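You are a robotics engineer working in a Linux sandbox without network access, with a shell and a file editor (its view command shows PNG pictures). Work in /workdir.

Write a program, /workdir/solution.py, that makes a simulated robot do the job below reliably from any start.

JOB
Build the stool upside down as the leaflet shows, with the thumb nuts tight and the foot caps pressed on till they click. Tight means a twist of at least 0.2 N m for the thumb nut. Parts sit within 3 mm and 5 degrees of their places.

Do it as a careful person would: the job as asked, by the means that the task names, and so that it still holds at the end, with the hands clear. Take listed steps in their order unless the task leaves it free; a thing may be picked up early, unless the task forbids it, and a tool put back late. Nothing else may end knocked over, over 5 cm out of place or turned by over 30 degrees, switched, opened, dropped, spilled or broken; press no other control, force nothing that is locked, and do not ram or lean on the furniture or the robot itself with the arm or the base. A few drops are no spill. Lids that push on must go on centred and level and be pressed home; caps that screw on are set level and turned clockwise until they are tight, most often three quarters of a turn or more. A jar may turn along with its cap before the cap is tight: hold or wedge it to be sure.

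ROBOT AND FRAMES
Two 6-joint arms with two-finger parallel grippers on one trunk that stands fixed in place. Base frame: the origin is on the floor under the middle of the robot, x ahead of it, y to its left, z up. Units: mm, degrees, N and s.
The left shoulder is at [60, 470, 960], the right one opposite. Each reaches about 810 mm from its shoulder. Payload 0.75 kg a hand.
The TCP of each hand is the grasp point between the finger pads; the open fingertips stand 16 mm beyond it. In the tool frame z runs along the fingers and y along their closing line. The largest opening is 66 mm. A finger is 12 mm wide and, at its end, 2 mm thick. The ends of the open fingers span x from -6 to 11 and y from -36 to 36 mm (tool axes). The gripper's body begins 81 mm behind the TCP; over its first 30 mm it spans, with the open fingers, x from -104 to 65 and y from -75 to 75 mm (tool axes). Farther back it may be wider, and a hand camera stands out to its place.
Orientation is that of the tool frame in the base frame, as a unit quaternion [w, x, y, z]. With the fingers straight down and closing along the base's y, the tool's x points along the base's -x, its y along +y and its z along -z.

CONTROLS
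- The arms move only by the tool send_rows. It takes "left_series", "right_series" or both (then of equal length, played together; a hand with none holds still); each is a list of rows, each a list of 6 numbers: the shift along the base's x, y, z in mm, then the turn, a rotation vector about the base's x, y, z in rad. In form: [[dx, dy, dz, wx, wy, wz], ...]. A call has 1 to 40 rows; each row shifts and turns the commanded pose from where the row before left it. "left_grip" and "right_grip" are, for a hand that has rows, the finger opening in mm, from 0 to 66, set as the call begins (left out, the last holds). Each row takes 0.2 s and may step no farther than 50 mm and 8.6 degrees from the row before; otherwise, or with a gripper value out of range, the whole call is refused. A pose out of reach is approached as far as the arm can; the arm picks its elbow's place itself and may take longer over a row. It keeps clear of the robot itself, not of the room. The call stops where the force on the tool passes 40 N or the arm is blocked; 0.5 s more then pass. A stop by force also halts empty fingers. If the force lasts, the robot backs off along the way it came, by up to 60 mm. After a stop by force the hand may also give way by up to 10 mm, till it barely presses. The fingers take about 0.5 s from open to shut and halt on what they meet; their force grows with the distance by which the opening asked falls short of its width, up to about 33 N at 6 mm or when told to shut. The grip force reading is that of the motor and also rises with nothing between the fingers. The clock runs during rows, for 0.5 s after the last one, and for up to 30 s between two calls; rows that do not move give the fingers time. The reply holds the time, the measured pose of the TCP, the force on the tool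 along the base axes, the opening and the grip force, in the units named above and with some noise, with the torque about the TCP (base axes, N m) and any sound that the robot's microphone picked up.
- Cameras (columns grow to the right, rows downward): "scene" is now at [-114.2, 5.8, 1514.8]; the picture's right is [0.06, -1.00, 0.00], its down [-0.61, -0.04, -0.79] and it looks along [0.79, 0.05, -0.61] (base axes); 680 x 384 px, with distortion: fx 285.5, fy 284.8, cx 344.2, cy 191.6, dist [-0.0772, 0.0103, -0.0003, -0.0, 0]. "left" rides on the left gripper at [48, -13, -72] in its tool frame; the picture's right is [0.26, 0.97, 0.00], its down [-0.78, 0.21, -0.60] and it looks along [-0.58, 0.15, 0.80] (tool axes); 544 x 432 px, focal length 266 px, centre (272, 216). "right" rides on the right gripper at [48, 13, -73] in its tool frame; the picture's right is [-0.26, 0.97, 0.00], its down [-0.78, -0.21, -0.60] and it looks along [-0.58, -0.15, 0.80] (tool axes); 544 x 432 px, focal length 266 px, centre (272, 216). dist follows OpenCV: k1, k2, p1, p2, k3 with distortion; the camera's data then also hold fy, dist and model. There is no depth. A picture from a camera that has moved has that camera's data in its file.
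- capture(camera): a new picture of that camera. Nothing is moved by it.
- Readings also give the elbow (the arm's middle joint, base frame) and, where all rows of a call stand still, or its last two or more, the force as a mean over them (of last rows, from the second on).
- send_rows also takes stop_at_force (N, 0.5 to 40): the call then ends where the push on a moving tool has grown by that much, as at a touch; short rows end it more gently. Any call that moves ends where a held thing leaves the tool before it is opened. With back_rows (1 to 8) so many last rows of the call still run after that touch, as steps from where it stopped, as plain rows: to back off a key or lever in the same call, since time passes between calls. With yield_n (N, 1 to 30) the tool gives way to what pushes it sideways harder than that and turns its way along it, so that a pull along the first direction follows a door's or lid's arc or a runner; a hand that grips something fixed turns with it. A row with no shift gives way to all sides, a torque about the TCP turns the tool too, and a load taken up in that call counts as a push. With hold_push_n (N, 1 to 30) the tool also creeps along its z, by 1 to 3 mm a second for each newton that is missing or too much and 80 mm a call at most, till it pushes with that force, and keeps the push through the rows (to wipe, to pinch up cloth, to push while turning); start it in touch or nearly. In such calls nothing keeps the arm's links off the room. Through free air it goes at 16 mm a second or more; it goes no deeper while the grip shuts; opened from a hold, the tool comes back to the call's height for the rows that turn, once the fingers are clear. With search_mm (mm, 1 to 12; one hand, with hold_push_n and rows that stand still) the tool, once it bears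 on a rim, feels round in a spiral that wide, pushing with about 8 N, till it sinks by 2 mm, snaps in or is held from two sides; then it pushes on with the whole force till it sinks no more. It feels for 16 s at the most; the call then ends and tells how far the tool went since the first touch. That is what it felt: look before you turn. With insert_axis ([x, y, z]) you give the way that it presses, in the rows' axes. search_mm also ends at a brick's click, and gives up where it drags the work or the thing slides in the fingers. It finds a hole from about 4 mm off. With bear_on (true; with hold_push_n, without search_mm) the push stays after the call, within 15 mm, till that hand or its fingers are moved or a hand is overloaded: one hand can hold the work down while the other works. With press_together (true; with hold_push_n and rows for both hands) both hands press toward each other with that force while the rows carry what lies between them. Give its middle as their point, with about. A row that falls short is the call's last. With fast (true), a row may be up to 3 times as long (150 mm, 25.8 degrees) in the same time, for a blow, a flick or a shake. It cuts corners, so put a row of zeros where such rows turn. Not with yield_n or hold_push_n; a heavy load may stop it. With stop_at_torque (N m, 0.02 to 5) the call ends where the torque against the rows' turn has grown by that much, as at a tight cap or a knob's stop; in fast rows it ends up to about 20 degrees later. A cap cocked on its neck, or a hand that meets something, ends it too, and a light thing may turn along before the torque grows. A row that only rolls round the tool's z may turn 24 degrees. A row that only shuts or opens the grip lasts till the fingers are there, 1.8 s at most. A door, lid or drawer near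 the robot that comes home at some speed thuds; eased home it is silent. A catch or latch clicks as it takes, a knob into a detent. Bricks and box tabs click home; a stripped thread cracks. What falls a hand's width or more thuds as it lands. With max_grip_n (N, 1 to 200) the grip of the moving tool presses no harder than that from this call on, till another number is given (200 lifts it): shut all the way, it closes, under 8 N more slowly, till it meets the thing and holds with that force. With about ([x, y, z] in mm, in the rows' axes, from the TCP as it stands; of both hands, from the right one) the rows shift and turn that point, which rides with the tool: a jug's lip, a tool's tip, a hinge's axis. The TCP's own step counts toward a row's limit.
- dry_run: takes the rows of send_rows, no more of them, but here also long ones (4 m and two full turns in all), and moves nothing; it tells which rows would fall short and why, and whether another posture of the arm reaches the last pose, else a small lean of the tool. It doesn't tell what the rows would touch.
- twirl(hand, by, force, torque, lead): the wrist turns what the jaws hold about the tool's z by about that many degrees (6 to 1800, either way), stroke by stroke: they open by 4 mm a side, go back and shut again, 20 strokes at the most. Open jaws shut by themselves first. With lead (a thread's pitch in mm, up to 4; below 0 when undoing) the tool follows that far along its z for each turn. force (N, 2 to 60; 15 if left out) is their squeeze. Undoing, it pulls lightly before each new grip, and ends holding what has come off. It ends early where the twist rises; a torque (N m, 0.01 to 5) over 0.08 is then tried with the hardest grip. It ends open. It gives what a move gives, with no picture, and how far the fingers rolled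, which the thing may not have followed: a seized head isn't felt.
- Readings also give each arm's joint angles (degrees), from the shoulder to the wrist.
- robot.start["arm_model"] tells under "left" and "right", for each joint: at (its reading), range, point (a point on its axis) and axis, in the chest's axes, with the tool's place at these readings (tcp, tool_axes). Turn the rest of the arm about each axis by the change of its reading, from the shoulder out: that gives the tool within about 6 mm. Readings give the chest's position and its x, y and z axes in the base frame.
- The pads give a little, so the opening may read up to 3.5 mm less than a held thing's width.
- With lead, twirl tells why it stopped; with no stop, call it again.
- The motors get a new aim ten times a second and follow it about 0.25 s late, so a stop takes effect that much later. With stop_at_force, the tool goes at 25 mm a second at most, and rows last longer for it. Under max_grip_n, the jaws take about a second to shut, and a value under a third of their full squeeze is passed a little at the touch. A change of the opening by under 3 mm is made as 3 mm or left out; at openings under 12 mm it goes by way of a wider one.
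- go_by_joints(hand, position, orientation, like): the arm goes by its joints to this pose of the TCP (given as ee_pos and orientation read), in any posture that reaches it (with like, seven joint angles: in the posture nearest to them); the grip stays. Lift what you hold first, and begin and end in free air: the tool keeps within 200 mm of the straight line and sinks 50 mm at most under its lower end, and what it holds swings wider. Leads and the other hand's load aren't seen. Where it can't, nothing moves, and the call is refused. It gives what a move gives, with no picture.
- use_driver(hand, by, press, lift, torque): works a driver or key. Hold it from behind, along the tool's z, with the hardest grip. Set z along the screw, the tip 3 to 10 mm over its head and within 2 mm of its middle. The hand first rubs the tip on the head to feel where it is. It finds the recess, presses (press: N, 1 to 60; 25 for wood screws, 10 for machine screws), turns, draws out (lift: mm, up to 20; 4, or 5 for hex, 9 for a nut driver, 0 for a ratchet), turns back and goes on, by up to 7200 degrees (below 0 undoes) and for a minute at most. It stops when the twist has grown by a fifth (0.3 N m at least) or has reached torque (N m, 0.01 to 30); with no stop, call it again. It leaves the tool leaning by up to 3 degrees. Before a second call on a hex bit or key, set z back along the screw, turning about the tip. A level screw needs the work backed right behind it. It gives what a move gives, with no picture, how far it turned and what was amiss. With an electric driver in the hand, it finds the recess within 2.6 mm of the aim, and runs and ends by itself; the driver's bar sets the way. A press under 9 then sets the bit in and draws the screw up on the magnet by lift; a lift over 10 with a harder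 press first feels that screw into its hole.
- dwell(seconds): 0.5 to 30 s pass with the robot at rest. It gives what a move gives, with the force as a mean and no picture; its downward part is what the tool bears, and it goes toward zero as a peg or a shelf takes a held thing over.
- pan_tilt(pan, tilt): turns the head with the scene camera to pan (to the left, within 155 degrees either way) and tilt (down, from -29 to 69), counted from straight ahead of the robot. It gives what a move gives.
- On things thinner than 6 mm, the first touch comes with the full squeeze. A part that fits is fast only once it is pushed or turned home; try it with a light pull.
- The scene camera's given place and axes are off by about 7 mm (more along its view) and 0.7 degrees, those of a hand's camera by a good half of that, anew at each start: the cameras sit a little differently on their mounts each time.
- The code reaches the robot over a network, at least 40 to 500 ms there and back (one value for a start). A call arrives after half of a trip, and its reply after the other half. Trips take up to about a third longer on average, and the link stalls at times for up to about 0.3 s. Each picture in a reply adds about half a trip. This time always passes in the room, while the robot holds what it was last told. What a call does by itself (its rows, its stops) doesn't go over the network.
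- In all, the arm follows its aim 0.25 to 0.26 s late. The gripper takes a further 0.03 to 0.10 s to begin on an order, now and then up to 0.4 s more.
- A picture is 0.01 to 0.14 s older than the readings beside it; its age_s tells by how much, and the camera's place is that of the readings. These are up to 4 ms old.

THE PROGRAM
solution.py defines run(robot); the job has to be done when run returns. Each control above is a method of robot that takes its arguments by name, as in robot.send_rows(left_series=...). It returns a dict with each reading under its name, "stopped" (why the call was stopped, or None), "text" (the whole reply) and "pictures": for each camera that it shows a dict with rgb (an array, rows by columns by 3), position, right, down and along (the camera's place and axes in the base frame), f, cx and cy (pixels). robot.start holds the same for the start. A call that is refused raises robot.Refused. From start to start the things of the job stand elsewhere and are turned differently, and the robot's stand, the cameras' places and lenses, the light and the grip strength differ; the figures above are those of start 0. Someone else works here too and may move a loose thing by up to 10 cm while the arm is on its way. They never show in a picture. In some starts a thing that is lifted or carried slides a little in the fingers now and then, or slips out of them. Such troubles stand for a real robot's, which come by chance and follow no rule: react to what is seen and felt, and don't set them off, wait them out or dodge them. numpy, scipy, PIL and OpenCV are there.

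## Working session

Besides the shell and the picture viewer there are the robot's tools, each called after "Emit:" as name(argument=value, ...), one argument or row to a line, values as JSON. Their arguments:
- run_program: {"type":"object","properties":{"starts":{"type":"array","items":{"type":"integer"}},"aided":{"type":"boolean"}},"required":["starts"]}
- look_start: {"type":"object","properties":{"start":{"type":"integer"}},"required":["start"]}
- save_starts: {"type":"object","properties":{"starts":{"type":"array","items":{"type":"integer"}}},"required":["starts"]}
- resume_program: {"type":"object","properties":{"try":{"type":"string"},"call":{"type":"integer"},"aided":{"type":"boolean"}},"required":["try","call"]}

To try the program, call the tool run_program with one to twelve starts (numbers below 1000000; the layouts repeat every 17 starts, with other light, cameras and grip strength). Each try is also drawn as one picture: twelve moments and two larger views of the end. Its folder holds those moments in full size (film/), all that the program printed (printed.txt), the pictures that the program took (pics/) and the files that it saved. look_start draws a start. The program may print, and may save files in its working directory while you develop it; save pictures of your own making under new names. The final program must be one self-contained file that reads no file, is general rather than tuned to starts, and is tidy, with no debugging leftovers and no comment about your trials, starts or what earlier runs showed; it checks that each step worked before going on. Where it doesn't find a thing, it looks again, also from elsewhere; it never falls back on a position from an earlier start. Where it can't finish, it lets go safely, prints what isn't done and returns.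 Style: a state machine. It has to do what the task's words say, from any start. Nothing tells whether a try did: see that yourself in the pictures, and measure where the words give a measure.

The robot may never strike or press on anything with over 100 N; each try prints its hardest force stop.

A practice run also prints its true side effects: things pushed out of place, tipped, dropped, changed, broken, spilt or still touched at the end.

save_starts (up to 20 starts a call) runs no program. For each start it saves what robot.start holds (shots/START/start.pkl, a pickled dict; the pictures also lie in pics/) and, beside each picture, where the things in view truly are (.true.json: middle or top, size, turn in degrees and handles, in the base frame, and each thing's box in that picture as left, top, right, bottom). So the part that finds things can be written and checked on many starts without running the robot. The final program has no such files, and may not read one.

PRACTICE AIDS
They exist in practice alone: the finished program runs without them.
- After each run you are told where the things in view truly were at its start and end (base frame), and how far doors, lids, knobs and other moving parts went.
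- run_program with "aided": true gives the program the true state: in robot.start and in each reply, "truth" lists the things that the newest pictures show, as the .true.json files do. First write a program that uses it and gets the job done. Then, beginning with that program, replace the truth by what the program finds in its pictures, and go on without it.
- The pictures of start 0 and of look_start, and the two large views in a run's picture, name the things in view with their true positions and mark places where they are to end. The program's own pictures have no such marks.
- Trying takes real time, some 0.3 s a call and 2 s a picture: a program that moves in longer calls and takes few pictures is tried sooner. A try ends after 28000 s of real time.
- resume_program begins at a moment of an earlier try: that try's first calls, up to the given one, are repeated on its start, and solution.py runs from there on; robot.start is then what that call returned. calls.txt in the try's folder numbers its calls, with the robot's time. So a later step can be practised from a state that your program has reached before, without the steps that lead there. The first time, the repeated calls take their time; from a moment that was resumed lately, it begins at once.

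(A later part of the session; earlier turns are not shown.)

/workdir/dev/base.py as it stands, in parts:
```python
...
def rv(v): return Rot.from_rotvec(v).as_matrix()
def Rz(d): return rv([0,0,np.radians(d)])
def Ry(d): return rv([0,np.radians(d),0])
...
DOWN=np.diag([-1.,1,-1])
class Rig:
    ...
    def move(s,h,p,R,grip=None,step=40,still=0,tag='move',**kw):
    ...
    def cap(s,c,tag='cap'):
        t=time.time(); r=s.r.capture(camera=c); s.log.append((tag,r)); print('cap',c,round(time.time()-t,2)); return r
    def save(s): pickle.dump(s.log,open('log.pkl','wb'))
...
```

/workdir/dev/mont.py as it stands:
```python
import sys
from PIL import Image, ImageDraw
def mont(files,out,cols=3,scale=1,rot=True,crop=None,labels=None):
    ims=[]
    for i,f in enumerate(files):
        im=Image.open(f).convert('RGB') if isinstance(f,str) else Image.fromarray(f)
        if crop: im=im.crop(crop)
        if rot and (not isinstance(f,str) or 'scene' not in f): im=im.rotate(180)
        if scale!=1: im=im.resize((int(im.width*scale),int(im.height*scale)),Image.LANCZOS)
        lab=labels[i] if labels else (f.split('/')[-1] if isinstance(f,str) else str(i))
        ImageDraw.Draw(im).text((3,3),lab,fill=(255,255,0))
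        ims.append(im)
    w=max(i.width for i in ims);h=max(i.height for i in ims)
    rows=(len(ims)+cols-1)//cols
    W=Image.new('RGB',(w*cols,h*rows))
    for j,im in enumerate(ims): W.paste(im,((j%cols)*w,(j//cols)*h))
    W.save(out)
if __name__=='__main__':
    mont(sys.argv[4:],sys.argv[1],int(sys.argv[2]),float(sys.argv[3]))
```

Emit:
run_program(
  starts=[9,10,11,12,13,14,15,16],
  aided=true,
)

```text
start 9: the program ran to its end; ended at 10 s after 6 calls; force stops 0; side effects: none; picture: runs/005_start9/film.png
truly, at the start (base frame, mm): stool seat middle [508.0, -26.0, 761.0], turned -177.0 degrees; tie strap middle [387.0, 236.0, 756.0], turned -82.0 degrees; tie strap middle [441.0, 244.0, 756.0], turned -82.0 degrees; gold stool leg middle [591.0, 240.0, 829.0], turned 75.0 degrees; washer middle [418.0, -281.0, 759.0], turned -97.0 degrees; gold stool leg middle [845.0, 271.0, 829.0], turned -58.0 degrees; washer middle [412.0, -331.0, 759.0], turned -97.0 degrees; gold stool leg middle [695.0, -370.0, 829.0], turned -128.0 degrees; washer middle [406.0, -381.0, 759.0], turned -97.0 degrees; gold stool leg middle [468.0, -556.0, 829.0], turned -28.0 degrees; washer middle [400.0, -430.0, 759.0], turned -97.0 degrees; thumb nut middle [309.0, -180.0, 748.0], turned -104.0 degrees; foot cap middle [307.0, 367.0, 752.0], turned 144.0 degrees; thumb nut middle [320.0, -305.0, 748.0], turned 87.0 degrees; foot cap middle [490.0, 364.0, 752.0], turned 177.0 degrees; thumb nut middle [563.0, -255.0, 748.0], turned -70.0 degrees
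truly, at the end (base frame, mm): stool seat middle [508.0, -26.0, 761.0], turned -177.0 degrees; tie strap middle [387.0, 236.0, 756.0], turned -82.0 degrees; tie strap middle [441.0, 244.0, 756.0], turned -82.0 degrees; gold stool leg middle [591.0, 240.0, 829.0], turned 75.0 degrees; washer middle [418.0, -281.0, 759.0], turned -97.0 degrees; gold stool leg middle [845.0, 271.0, 829.0], turned -58.0 degrees; washer middle [412.0, -331.0, 759.0], turned -97.0 degrees; gold stool leg middle [695.0, -370.0, 829.0], turned -128.0 degrees; washer middle [406.0, -381.0, 759.0], turned -97.0 degrees; gold stool leg middle [468.0, -556.0, 829.0], turned -28.0 degrees; washer middle [400.0, -430.0, 759.0], turned -97.0 degrees; thumb nut middle [309.0, -180.0, 748.0], turned -104.0 degrees; foot cap middle [307.0, 367.0, 752.0], turned 144.0 degrees; thumb nut middle [320.0, -305.0, 748.0], turned 87.0 degrees; foot cap middle [490.0, 364.0, 752.0], turned 177.0 degrees; thumb nut middle [563.0, -255.0, 748.0], turned -70.0 degrees

start 10: the program ran to its end; ended at 9 s after 6 calls; force stops 0; side effects: none; picture: runs/005_start10/film.png
truly, at the start (base frame, mm): stool seat middle [501.0, 29.0, 761.0], turned -173.0 degrees; tie strap middle [413.0, 318.0, 756.0], turned -120.0 degrees; tie strap middle [460.0, 291.0, 756.0], turned -120.0 degrees; gold stool leg middle [539.0, 497.0, 829.0], turned -1.0 degrees; washer middle [358.0, -221.0, 759.0], turned -96.0 degrees; gold stool leg middle [739.0, 359.0, 829.0], turned -10.0 degrees; washer middle [353.0, -271.0, 759.0], turned -96.0 degrees; gold stool leg middle [510.0, -275.0, 829.0], turned 60.0 degrees; washer middle [348.0, -321.0, 759.0], turned -96.0 degrees; gold stool leg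 middle [713.0, -404.0, 829.0], turned -98.0 degrees; washer middle [343.0, -370.0, 759.0], turned -96.0 degrees; thumb nut middle [274.0, -240.0, 748.0], turned -93.0 degrees; foot cap middle [651.0, 254.0, 752.0], turned 26.0 degrees; thumb nut middle [276.0, 15.0, 748.0], turned 154.0 degrees; foot cap middle [278.0, 388.0, 752.0], turned -21.0 degrees; thumb nut middle [434.0, -406.0, 748.0], turned -56.0 degrees
truly, at the end (base frame, mm): stool seat middle [501.0, 29.0, 761.0], turned -173.0 degrees; tie strap middle [413.0, 318.0, 756.0], turned -120.0 degrees; tie strap middle [460.0, 291.0, 756.0], turned -120.0 degrees; gold stool leg middle [539.0, 497.0, 829.0], turned -1.0 degrees; washer middle [358.0, -221.0, 759.0], turned -96.0 degrees; gold stool leg middle [739.0, 359.0, 829.0], turned -10.0 degrees; washer middle [353.0, -271.0, 759.0], turned -96.0 degrees; gold stool leg middle [510.0, -275.0, 829.0], turned 60.0 degrees; washer middle [348.0, -321.0, 759.0], turned -96.0 degrees; gold stool leg middle [713.0, -404.0, 829.0], turned -98.0 degrees; washer middle [343.0, -370.0, 759.0], turned -96.0 degrees; thumb nut middle [274.0, -240.0, 748.0], turned -93.0 degrees; foot cap middle [651.0, 254.0, 752.0], turned 26.0 degrees; thumb nut middle [276.0, 15.0, 748.0], turned 154.0 degrees; foot cap middle [278.0, 388.0, 752.0], turned -21.0 degrees; thumb nut middle [434.0, -406.0, 748.0], turned -56.0 degrees

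start 11: the program ran to its end; ended at 10 s after 6 calls; force stops 0; side effects: none; picture: runs/005_start11/film.png
truly, at the start (base frame, mm): stool seat middle [504.0, -69.0, 761.0], turned 177.0 degrees; tie strap middle [489.0, 239.0, 756.0], turned -90.0 degrees; tie strap middle [543.0, 240.0, 756.0], turned -90.0 degrees; gold stool leg middle [717.0, 350.0, 829.0], turned 70.0 degrees; washer middle [474.0, -276.0, 759.0], turned -83.0 degrees; gold stool leg middle [647.0, 196.0, 829.0], turned 8.0 degrees; washer middle [480.0, -325.0, 759.0], turned -83.0 degrees; gold stool leg middle [689.0, -558.0, 829.0], turned -131.0 degrees; gold stool leg middle [684.0, -422.0, 829.0], turned -94.0 degrees; thumb nut middle [404.0, -469.0, 748.0], turned -85.0 degrees; foot cap middle [520.0, 394.0, 752.0], turned -64.0 degrees; thumb nut middle [421.0, -348.0, 748.0], turned -165.0 degrees; foot cap middle [463.0, 124.0, 752.0], turned -142.0 degrees; thumb nut middle [506.0, -506.0, 748.0], turned 73.0 degrees; foot cap middle [422.0, 282.0, 752.0], turned -153.0 degrees; thumb nut middle [580.0, -270.0, 748.0], turned -126.0 degrees
truly, at the end (base frame, mm): stool seat middle [504.0, -69.0, 761.0], turned 177.0 degrees; tie strap middle [489.0, 239.0, 756.0], turned -90.0 degrees; tie strap middle [543.0, 240.0, 756.0], turned -90.0 degrees; gold stool leg middle [717.0, 350.0, 829.0], turned 70.0 degrees; washer middle [474.0, -276.0, 759.0], turned -83.0 degrees; gold stool leg middle [647.0, 196.0, 829.0], turned 8.0 degrees; washer middle [480.0, -325.0, 759.0], turned -83.0 degrees; gold stool leg middle [689.0, -558.0, 829.0], turned -131.0 degrees; washer middle [487.0, -375.0, 759.0], turned -83.0 degrees; gold stool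 leg middle [684.0, -422.0, 829.0], turned -94.0 degrees; thumb nut middle [404.0, -469.0, 748.0], turned -85.0 degrees; foot cap middle [520.0, 394.0, 752.0], turned -64.0 degrees; thumb nut middle [421.0, -348.0, 748.0], turned -165.0 degrees; foot cap middle [463.0, 124.0, 752.0], turned -142.0 degrees; thumb nut middle [506.0, -506.0, 748.0], turned 73.0 degrees; foot cap middle [422.0, 282.0, 752.0], turned -153.0 degrees

start 12: the program ran to its end; ended at 9 s after 6 calls; force stops 0; side effects: none; picture: runs/005_start12/film.png
truly, at the start (base frame, mm): stool seat middle [457.0, -22.0, 761.0], turned -176.0 degrees; tie strap middle [367.0, 287.0, 756.0], turned -73.0 degrees; tie strap middle [419.0, 303.0, 756.0], turned -73.0 degrees; gold stool leg middle [605.0, 429.0, 829.0], turned 39.0 degrees; washer middle [368.0, -268.0, 759.0], turned -77.0 degrees; gold stool leg middle [603.0, 229.0, 829.0], turned 27.0 degrees; washer middle [379.0, -317.0, 759.0], turned -77.0 degrees; gold stool leg middle [508.0, -273.0, 829.0], turned -11.0 degrees; washer middle [390.0, -366.0, 759.0], turned -77.0 degrees; gold stool leg middle [714.0, -404.0, 829.0], turned -57.0 degrees; washer middle [401.0, -414.0, 759.0], turned -77.0 degrees; thumb nut middle [678.0, -294.0, 748.0], turned 78.0 degrees; foot cap middle [320.0, 476.0, 752.0], turned -167.0 degrees; thumb nut middle [262.0, -135.0, 748.0], turned 38.0 degrees; foot cap middle [276.0, 281.0, 752.0], turned -118.0 degrees; thumb nut middle [337.0, -476.0, 748.0], turned 10.0 degrees
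truly, at the end (base frame, mm): stool seat middle [457.0, -22.0, 761.0], turned -176.0 degrees; tie strap middle [367.0, 287.0, 756.0], turned -73.0 degrees; tie strap middle [419.0, 303.0, 756.0], turned -73.0 degrees; gold stool leg middle [605.0, 429.0, 829.0], turned 39.0 degrees; gold stool leg middle [603.0, 229.0, 829.0], turned 27.0 degrees; washer middle [379.0, -317.0, 759.0], turned -77.0 degrees; gold stool leg middle [508.0, -273.0, 829.0], turned -11.0 degrees; washer middle [390.0, -366.0, 759.0], turned -77.0 degrees; gold stool leg middle [714.0, -404.0, 829.0], turned -57.0 degrees; washer middle [401.0, -414.0, 759.0], turned -77.0 degrees; thumb nut middle [678.0, -294.0, 748.0], turned 78.0 degrees; foot cap middle [320.0, 476.0, 752.0], turned -167.0 degrees; thumb nut middle [262.0, -135.0, 748.0], turned 38.0 degrees; foot cap middle [276.0, 281.0, 752.0], turned -118.0 degrees; thumb nut middle [337.0, -476.0, 748.0], turned 10.0 degrees; foot cap middle [489.0, 197.0, 752.0], turned 29.0 degrees

start 13: the program ran to its end; ended at 9 s after 6 calls; force stops 0; side effects: none; picture: runs/005_start13/film.png
truly, at the start (base frame, mm): stool seat middle [500.0, -50.0, 761.0], turned -90.0 degrees; tie strap middle [417.0, 246.0, 756.0], turned -87.0 degrees; tie strap middle [471.0, 249.0, 756.0], turned -87.0 degrees; gold stool leg middle [436.0, 407.0, 829.0], turned 169.0 degrees; washer middle [387.0, -255.0, 759.0], turned -79.0 degrees; gold stool leg middle [670.0, 170.0, 829.0], turned -83.0 degrees; washer middle [397.0, -304.0, 759.0], turned -79.0 degrees; gold stool leg middle [562.0, -277.0, 829.0], turned 166.0 degrees; washer middle [406.0, -353.0, 759.0], turned -79.0 degrees; gold stool leg middle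 [723.0, -368.0, 829.0], turned 28.0 degrees; washer middle [416.0, -402.0, 759.0], turned -79.0 degrees; thumb nut middle [317.0, -431.0, 748.0], turned -77.0 degrees; foot cap middle [326.0, 353.0, 752.0], turned -116.0 degrees; thumb nut middle [524.0, -450.0, 748.0], turned 169.0 degrees; foot cap middle [360.0, 167.0, 752.0], turned -93.0 degrees; thumb nut middle [471.0, -486.0, 748.0], turned 7.0 degrees
truly, at the end (base frame, mm): stool seat middle [500.0, -50.0, 761.0], turned -90.0 degrees; tie strap middle [417.0, 246.0, 756.0], turned -87.0 degrees; tie strap middle [471.0, 249.0, 756.0], turned -87.0 degrees; gold stool leg middle [436.0, 407.0, 829.0], turned 169.0 degrees; washer middle [387.0, -255.0, 759.0], turned -79.0 degrees; gold stool leg middle [670.0, 170.0, 829.0], turned -83.0 degrees; washer middle [397.0, -304.0, 759.0], turned -79.0 degrees; gold stool leg middle [562.0, -277.0, 829.0], turned 166.0 degrees; washer middle [406.0, -353.0, 759.0], turned -79.0 degrees; gold stool leg middle [723.0, -368.0, 829.0], turned 28.0 degrees; washer middle [416.0, -402.0, 759.0], turned -79.0 degrees; thumb nut middle [317.0, -431.0, 748.0], turned -77.0 degrees; foot cap middle [326.0, 353.0, 752.0], turned -116.0 degrees; thumb nut middle [524.0, -450.0, 748.0], turned 169.0 degrees; foot cap middle [360.0, 167.0, 752.0], turned -93.0 degrees; thumb nut middle [471.0, -486.0, 748.0], turned 7.0 degrees

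start 14: the program ran to its end; ended at 10 s after 6 calls; force stops 0; side effects: none; picture: runs/005_start14/film.png
truly, at the start (base frame, mm): stool seat middle [528.0, -59.0, 761.0], turned -83.0 degrees; tie strap middle [484.0, 282.0, 756.0], turned -97.0 degrees; tie strap middle [538.0, 275.0, 756.0], turned -97.0 degrees; gold stool leg middle [649.0, 330.0, 829.0], turned -12.0 degrees; washer middle [414.0, -277.0, 759.0], turned -88.0 degrees; gold stool leg middle [639.0, 179.0, 829.0], turned -172.0 degrees; washer middle [415.0, -327.0, 759.0], turned -88.0 degrees; gold stool leg middle [818.0, -390.0, 829.0], turned -107.0 degrees; washer middle [417.0, -377.0, 759.0], turned -88.0 degrees; gold stool leg middle [615.0, -488.0, 829.0], turned -172.0 degrees; washer middle [419.0, -427.0, 759.0], turned -88.0 degrees; thumb nut middle [689.0, -271.0, 748.0], turned 56.0 degrees; foot cap middle [332.0, 255.0, 752.0], turned -105.0 degrees; thumb nut middle [484.0, -490.0, 748.0], turned 152.0 degrees; foot cap middle [425.0, 242.0, 752.0], turned -101.0 degrees; thumb nut middle [533.0, -343.0, 748.0], turned -46.0 degrees
truly, at the end (base frame, mm): stool seat middle [528.0, -59.0, 761.0], turned -83.0 degrees; tie strap middle [484.0, 282.0, 756.0], turned -97.0 degrees; tie strap middle [538.0, 275.0, 756.0], turned -97.0 degrees; gold stool leg middle [649.0, 330.0, 829.0], turned -12.0 degrees; washer middle [414.0, -277.0, 759.0], turned -88.0 degrees; gold stool leg middle [639.0, 179.0, 829.0], turned -172.0 degrees; washer middle [415.0, -327.0, 759.0], turned -88.0 degrees; gold stool leg middle [818.0, -390.0, 829.0], turned -107.0 degrees; washer middle [417.0, -377.0, 759.0], turned -88.0 degrees; gold stool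 leg middle [615.0, -488.0, 829.0], turned -172.0 degrees; washer middle [419.0, -427.0, 759.0], turned -88.0 degrees; thumb nut middle [689.0, -271.0, 748.0], turned 56.0 degrees; foot cap middle [332.0, 255.0, 752.0], turned -105.0 degrees; thumb nut middle [484.0, -490.0, 748.0], turned 152.0 degrees; foot cap middle [425.0, 242.0, 752.0], turned -101.0 degrees; thumb nut middle [533.0, -343.0, 748.0], turned -46.0 degrees

start 15: the program ran to its end; ended at 10 s after 6 calls; force stops 0; side effects: none; picture: runs/005_start15/film.png
truly, at the start (base frame, mm): stool seat middle [513.0, -53.0, 761.0], turned 1.0 degrees; tie strap middle [398.0, 214.0, 756.0], turned -80.0 degrees; tie strap middle [451.0, 223.0, 756.0], turned -80.0 degrees; gold stool leg middle [547.0, 436.0, 829.0], turned 68.0 degrees; washer middle [343.0, -260.0, 759.0], turned -77.0 degrees; gold stool leg middle [573.0, 188.0, 829.0], turned -56.0 degrees; washer middle [354.0, -309.0, 759.0], turned -77.0 degrees; gold stool leg middle [325.0, -606.0, 829.0], turned -134.0 degrees; washer middle [365.0, -358.0, 759.0], turned -77.0 degrees; gold stool leg middle [535.0, -475.0, 829.0], turned 118.0 degrees; washer middle [376.0, -407.0, 759.0], turned -77.0 degrees; thumb nut middle [372.0, -468.0, 748.0], turned 97.0 degrees; foot cap middle [355.0, 362.0, 752.0], turned 143.0 degrees; thumb nut middle [268.0, -156.0, 748.0], turned -175.0 degrees; foot cap middle [668.0, 293.0, 752.0], turned 139.0 degrees; thumb nut middle [420.0, -481.0, 748.0], turned 88.0 degrees
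truly, at the end (base frame, mm): stool seat middle [513.0, -53.0, 761.0], turned 1.0 degrees; tie strap middle [398.0, 214.0, 756.0], turned -80.0 degrees; tie strap middle [451.0, 223.0, 756.0], turned -80.0 degrees; gold stool leg middle [547.0, 436.0, 829.0], turned 68.0 degrees; washer middle [343.0, -260.0, 759.0], turned -77.0 degrees; gold stool leg middle [573.0, 188.0, 829.0], turned -56.0 degrees; washer middle [354.0, -309.0, 759.0], turned -77.0 degrees; gold stool leg middle [325.0, -606.0, 829.0], turned -134.0 degrees; washer middle [365.0, -358.0, 759.0], turned -77.0 degrees; gold stool leg middle [535.0, -475.0, 829.0], turned 118.0 degrees; washer middle [376.0, -407.0, 759.0], turned -77.0 degrees; thumb nut middle [372.0, -468.0, 748.0], turned 97.0 degrees; foot cap middle [355.0, 362.0, 752.0], turned 143.0 degrees; thumb nut middle [268.0, -156.0, 748.0], turned -175.0 degrees; foot cap middle [668.0, 293.0, 752.0], turned 139.0 degrees; thumb nut middle [420.0, -481.0, 748.0], turned 88.0 degrees

start 16: the program ran to its end; ended at 9 s after 6 calls; force stops 0; side effects: none; picture: runs/005_start16/film.png
truly, at the start (base frame, mm): stool seat middle [450.0, 100.0, 761.0], turned -90.0 degrees; tie strap middle [340.0, 446.0, 756.0], turned -115.0 degrees; tie strap middle [389.0, 423.0, 756.0], turned -115.0 degrees; gold stool leg middle [575.0, 583.0, 829.0], turned -141.0 degrees; washer middle [398.0, -125.0, 759.0], turned -90.0 degrees; gold stool leg middle [543.0, 375.0, 829.0], turned -170.0 degrees; washer middle [399.0, -175.0, 759.0], turned -90.0 degrees; gold stool leg middle [497.0, -136.0, 829.0], turned -179.0 degrees; washer middle [399.0, -225.0, 759.0], turned -90.0 degrees; gold stool leg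 middle [691.0, -307.0, 829.0], turned -49.0 degrees; washer middle [400.0, -275.0, 759.0], turned -90.0 degrees; thumb nut middle [447.0, -376.0, 748.0], turned 178.0 degrees; foot cap middle [343.0, 610.0, 752.0], turned -69.0 degrees; thumb nut middle [635.0, -192.0, 748.0], turned 109.0 degrees; foot cap middle [472.0, 287.0, 752.0], turned 60.0 degrees; thumb nut middle [287.0, -120.0, 748.0], turned -15.0 degrees
truly, at the end (base frame, mm): stool seat middle [450.0, 100.0, 761.0], turned -90.0 degrees; tie strap middle [340.0, 446.0, 756.0], turned -115.0 degrees; tie strap middle [389.0, 423.0, 756.0], turned -115.0 degrees; gold stool leg middle [575.0, 583.0, 829.0], turned -141.0 degrees; gold stool leg middle [543.0, 375.0, 829.0], turned -170.0 degrees; gold stool leg middle [497.0, -136.0, 829.0], turned -179.0 degrees; gold stool leg middle [691.0, -307.0, 829.0], turned -49.0 degrees; thumb nut middle [447.0, -376.0, 748.0], turned 178.0 degrees; foot cap middle [343.0, 610.0, 752.0], turned -69.0 degrees; thumb nut middle [635.0, -192.0, 748.0], turned 109.0 degrees; foot cap middle [472.0, 287.0, 752.0], turned 60.0 degrees; thumb nut middle [287.0, -120.0, 748.0], turned -15.0 degrees; foot cap middle [334.0, 305.0, 752.0], turned 94.0 degrees; foot cap middle [283.0, 292.0, 752.0], turned -138.0 degrees; strap rest middle [364.0, 434.0, 747.0], turned -115.0 degrees
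```

```bash
cd /workdir; cat > dev/topview.py <<'EOF'
import pickle,glob,numpy as np,cv2,re
def proj(p,X):
    d=X-p['position']; R=np.array([p['right'],p['down'],p['along']]); c=d@R.T
    x=c[...,0]/c[...,2];y=c[...,1]/c[...,2]
    if 'dist' in p:
        k1,k2,p1,p2,k3=p['dist'];r2=x*x+y*y;s=1+k1*r2+k2*r2*r2+k3*r2**3
        x,y=x*s+2*p1*x*y+p2*(r2+2*x*x),y*s+p1*(r2+2*y*y)+2*p2*x*y
    return np.stack([p['f']*x+p['cx'],p.get('fy',p['f'])*y+p['cy']],-1)
if __name__=='__main__':
  tiles={}
  for d in glob.glob('runs/00[45]_start*'):
    s=int(d.split('start')[1]); L=pickle.load(open(d+'/log.pkl','rb')); p=L[-1][1]['pictures']['scene']
    k=3.0
    xs=np.arange(1000,80,-k);ys=np.arange(750,-750,-k);X,Y=np.meshgrid(xs,ys,indexing='ij')
    uv=proj(p,np.stack([X,Y,0*X+740],-1)).astype('f')
    im=cv2.remap(p['rgb'],uv[...,0],uv[...,1],cv2.INTER_LINEAR)
    P=lambda x,y:(int((750-y)/k),int((1000-x)/k))
    for sg in(1,-1): cv2.circle(im,P(60,470*sg),int(590/k),(255,255,0),1)
    for x in(200,300): cv2.line(im,P(x,750),P(x,-750),(0,255,255),1)
    cv2.putText(im,str(s),(5,20),0,.7,(255,0,0),2); tiles[s]=im
  ims=[tiles[s] for s in sorted(tiles)]; ims.append(ims[0]*0)
  for j in range(2):
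    cv2.imwrite(f'v/top{j}.png',np.vstack([np.hstack(ims[j*9+i*3:j*9+i*3+3]) for i in range(3)])[...,::-1])
EOF
python3 dev/topview.py
```

```text
(no output)
```

View /workdir/v/top0.png

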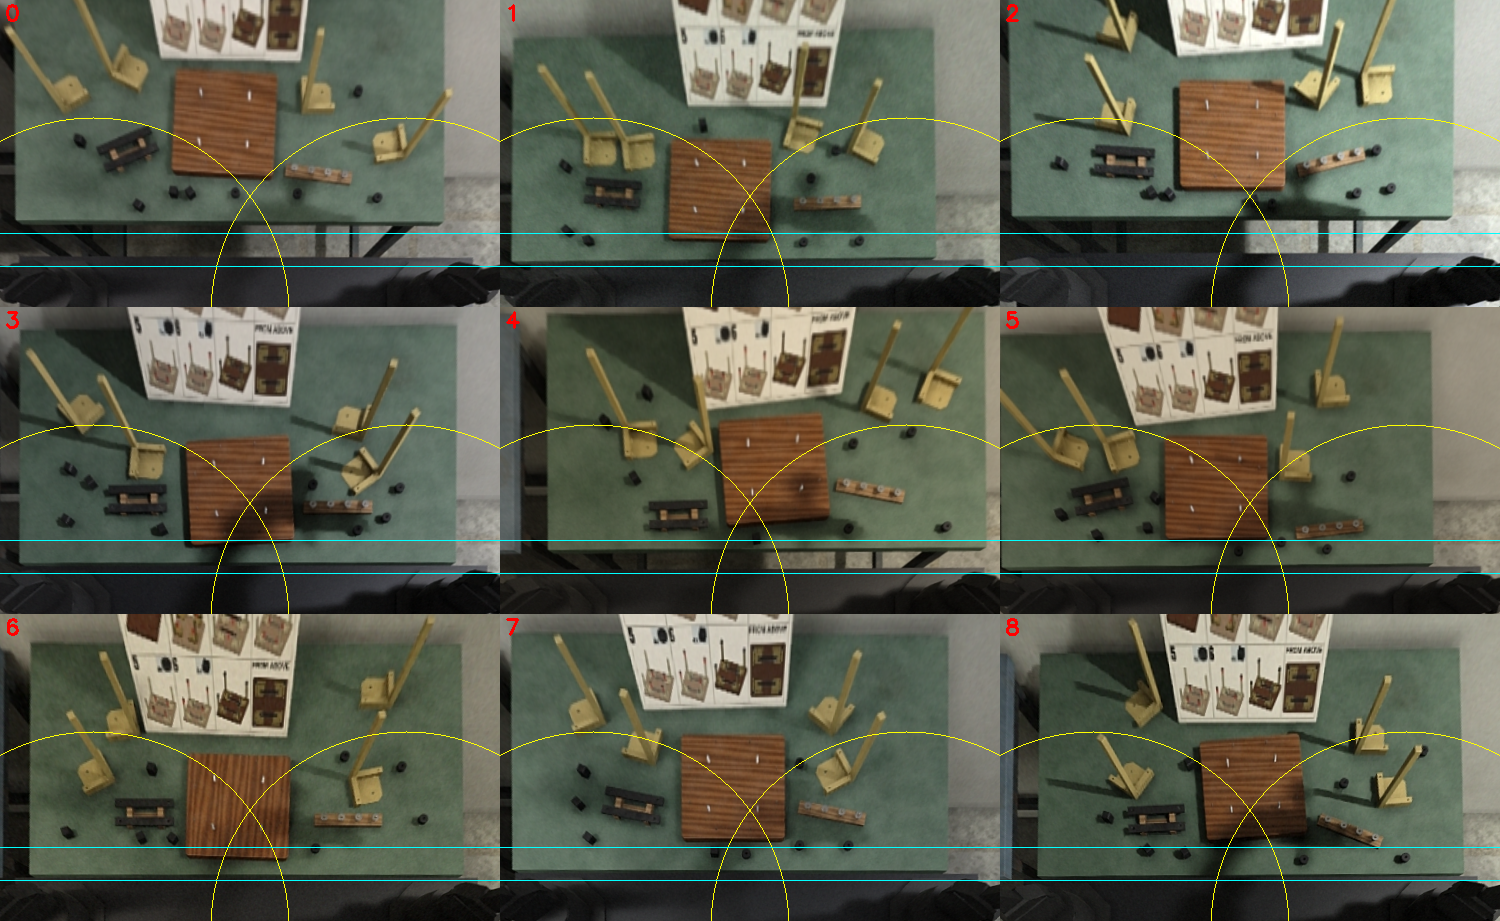

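View /workdir/v/top1.png

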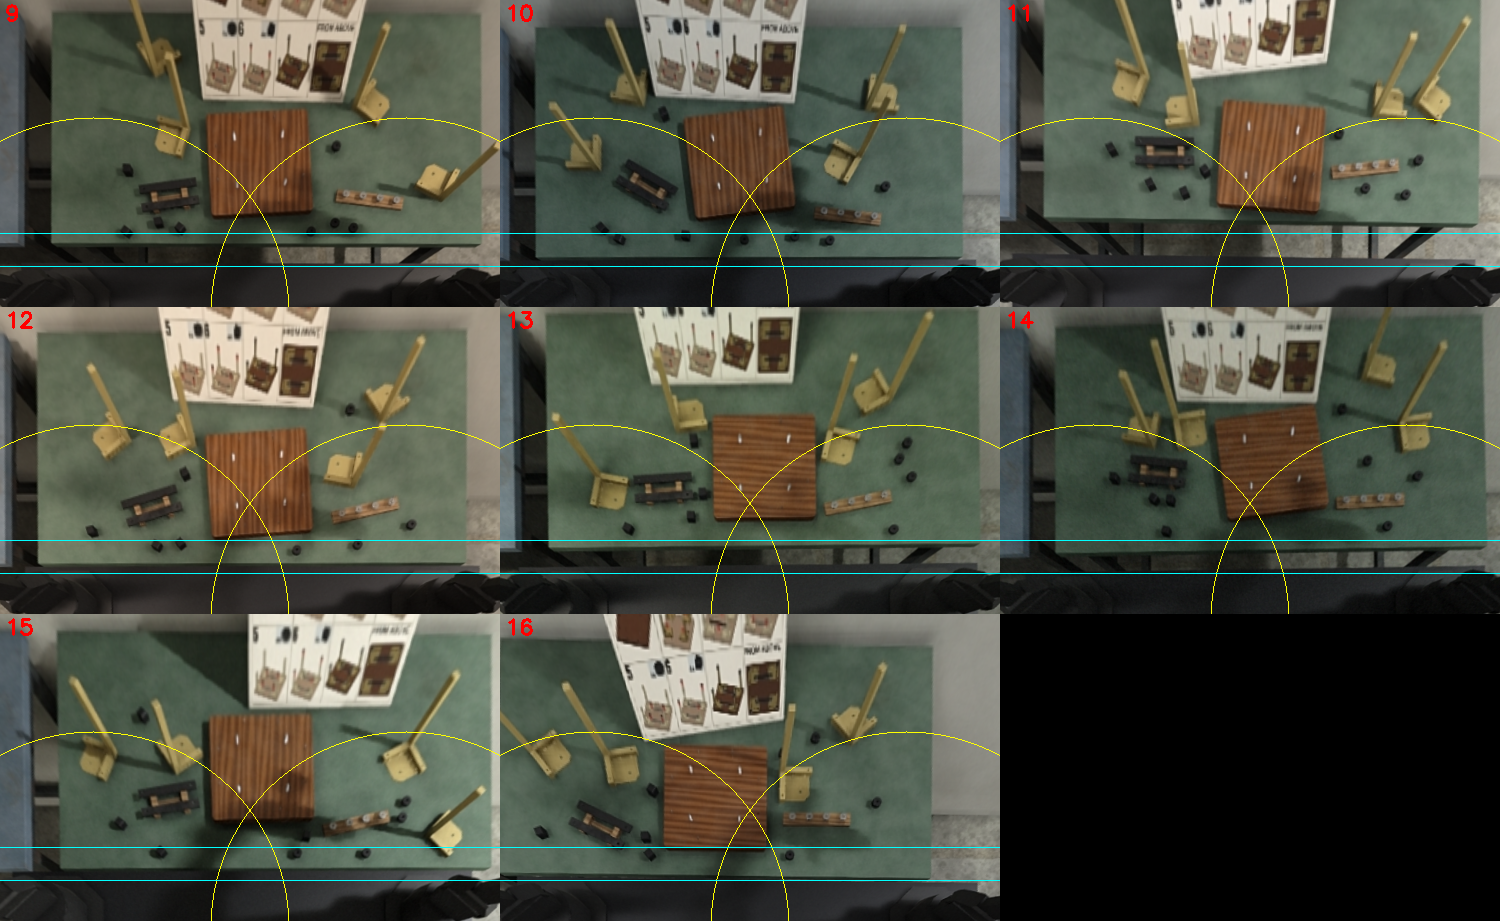

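```bash
cd /workdir
cat > dev/e3.py <<'EOF'
def run(robot):
    g=Rig(robot); g.log.append(('start',robot.start))
    g.move('right',[330,-300,1050],DOWN)
    g.move('left',[330,330,1050],DOWN)
    h='left'
    def rec(p,R,tag,pic=True,**k):
        g.move(h,p,R,tag=tag,**k); g.log[-1][1]['cmd']=(h,np.array(p,float),R)
        if pic: g.cap(h)
    P=np.array([340,150,860.])
    rec(P+[0,0,100],DOWN,'a'); rec(P,DOWN,'a')
    g.rec('dwell',robot.dwell(seconds=1)); g.rec('dwell',robot.dwell(seconds=3)); g.rec('dwell',robot.dwell(seconds=10)); g.cap(h)
    for ax in range(3):
        e=np.eye(3)[ax]
        for d in [2,4,6,8,10,14,18,16,14,12,10,8,6,4,2,0,-4,-8,-6,-4,-2,0]:
            rec(P+e*d,DOWN,'step%d'%ax,pic=d in(4,10,18,-8,0))
    for ax in range(3):
        e=np.eye(3)[ax]
        for d in [.5,1,2,3,2.5,2,1.5,1,0,-1,-2,-1.5,-1,0]:
            rec(P,rv(e*np.radians(d))@DOWN,'rot%d'%ax,pic=d in(3,1,-2))
    for w in [50,40,30,26,20,16,10,0,66]:
        g.move(h,P,DOWN,grip=w,still=3,tag='grip'); g.cap(h)
    rng=np.random.default_rng(1)
    for i in range(26):
        yaw=rng.uniform(-130,40); tilt=rng.uniform(0,35); z=rng.uniform(850,960)
        c=np.array([430,100,0])+np.r_[rng.uniform(-60,60,2),0]
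        R=Rz(yaw)@DOWN
        p=c-Rz(yaw)@np.array([(z-760)*.35+40,0,0]); p[2]=z
        a=np.arctan2(p[1]-470,p[0]-60)
        R=rv(np.radians(tilt)*np.array([np.sin(a),-np.cos(a),0]))@R
        rec(p,R,'rand')
    rec([330,330,1000],DOWN,'a')
    h='right'
    for i in range(16):
        yaw=rng.uniform(-10,120); tilt=rng.uniform(10,40); z=rng.uniform(850,960)
        c=np.array([410,50,0])+np.r_[rng.uniform(-40,40,2),0]
        R=Rz(yaw)@DOWN
        p=c-Rz(yaw)@np.array([(z-760)*.35+40,0,0]); p[2]=z
        a=np.arctan2(p[1]+470,p[0]-60)
        R=rv(np.radians(tilt)*np.array([np.sin(a),-np.cos(a),0]))@R
        rec(p,R,'rand')
    # look at the left gripper with the right camera
    rec([330,-60,1000],Rz(70)@Ry(-50)@DOWN,'look',pic=False)
    for yaw in (0,-45,-90,-135,-180):
        g.move('left',[380,190,960],Rz(yaw)@DOWN); g.cap('right'); g.cap('scene')
    g.save()
EOF
cat dev/base.py dev/e3.py > solution.py
```

```text
(no output)
```

Emit:
run_program(
  starts=[1],
  aided=true,
)

```text
start 1: the program ran to its end; ended at 223 s after 274 calls; force stops 0; side effects: none; picture: runs/006_start1/film.png
truly, at the start (base frame, mm): stool seat middle [430.0, 100.0, 761.0], turned -92.0 degrees; tie strap middle [401.0, 426.0, 756.0], turned -95.0 degrees; tie strap middle [454.0, 421.0, 756.0], turned -95.0 degrees; gold stool leg middle [566.0, 465.0, 829.0], turned 180.0 degrees; washer middle [392.0, -147.0, 759.0], turned -88.0 degrees; gold stool leg middle [553.0, 346.0, 829.0], turned -173.0 degrees; washer middle [393.0, -197.0, 759.0], turned -88.0 degrees; gold stool leg middle [597.0, -149.0, 829.0], turned 164.0 degrees; washer middle [395.0, -247.0, 759.0], turned -88.0 degrees; gold stool leg middle [570.0, -346.0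, 829.0], turned -119.0 degrees; washer middle [396.0, -297.0, 759.0], turned -88.0 degrees; thumb nut middle [465.0, -172.0, 748.0], turned 127.0 degrees; foot cap middle [284.0, 501.0, 752.0], turned 104.0 degrees; thumb nut middle [275.0, -314.0, 748.0], turned -163.0 degrees; foot cap middle [513.0, 571.0, 752.0], turned -122.0 degrees; thumb nut middle [273.0, -149.0, 748.0], turned 141.0 degrees
truly, at the end (base frame, mm): stool seat middle [430.0, 100.0, 761.0], turned -92.0 degrees; tie strap middle [401.0, 426.0, 756.0], turned -95.0 degrees; tie strap middle [454.0, 421.0, 756.0], turned -95.0 degrees; gold stool leg middle [566.0, 465.0, 829.0], turned 180.0 degrees; washer middle [392.0, -147.0, 759.0], turned -88.0 degrees; gold stool leg middle [553.0, 346.0, 829.0], turned -173.0 degrees; washer middle [393.0, -197.0, 759.0], turned -88.0 degrees; gold stool leg middle [597.0, -149.0, 829.0], turned 164.0 degrees; washer middle [395.0, -247.0, 759.0], turned -88.0 degrees; gold stool leg middle [570.0, -346.0, 829.0], turned -119.0 degrees; foot cap middle [284.0, 501.0, 752.0], turned 104.0 degrees; thumb nut middle [275.0, -314.0, 748.0], turned -163.0 degrees; foot cap middle [513.0, 571.0, 752.0], turned -122.0 degrees; thumb nut middle [273.0, -149.0, 748.0], turned 141.0 degrees; foot cap middle [314.0, 564.0, 752.0], turned 40.0 degrees; thumb nut middle [548.0, -247.0, 748.0], turned 76.0 degrees
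```

```bash
cd /workdir; P=runs/006_start1/pics; python3 dev/mont.py v/a.png 3 0.95 $(ls $P/*_right.png | tail -5) $(ls $P/*_scene.png | tail -3 | head -1)
```

```text
(no output)
```

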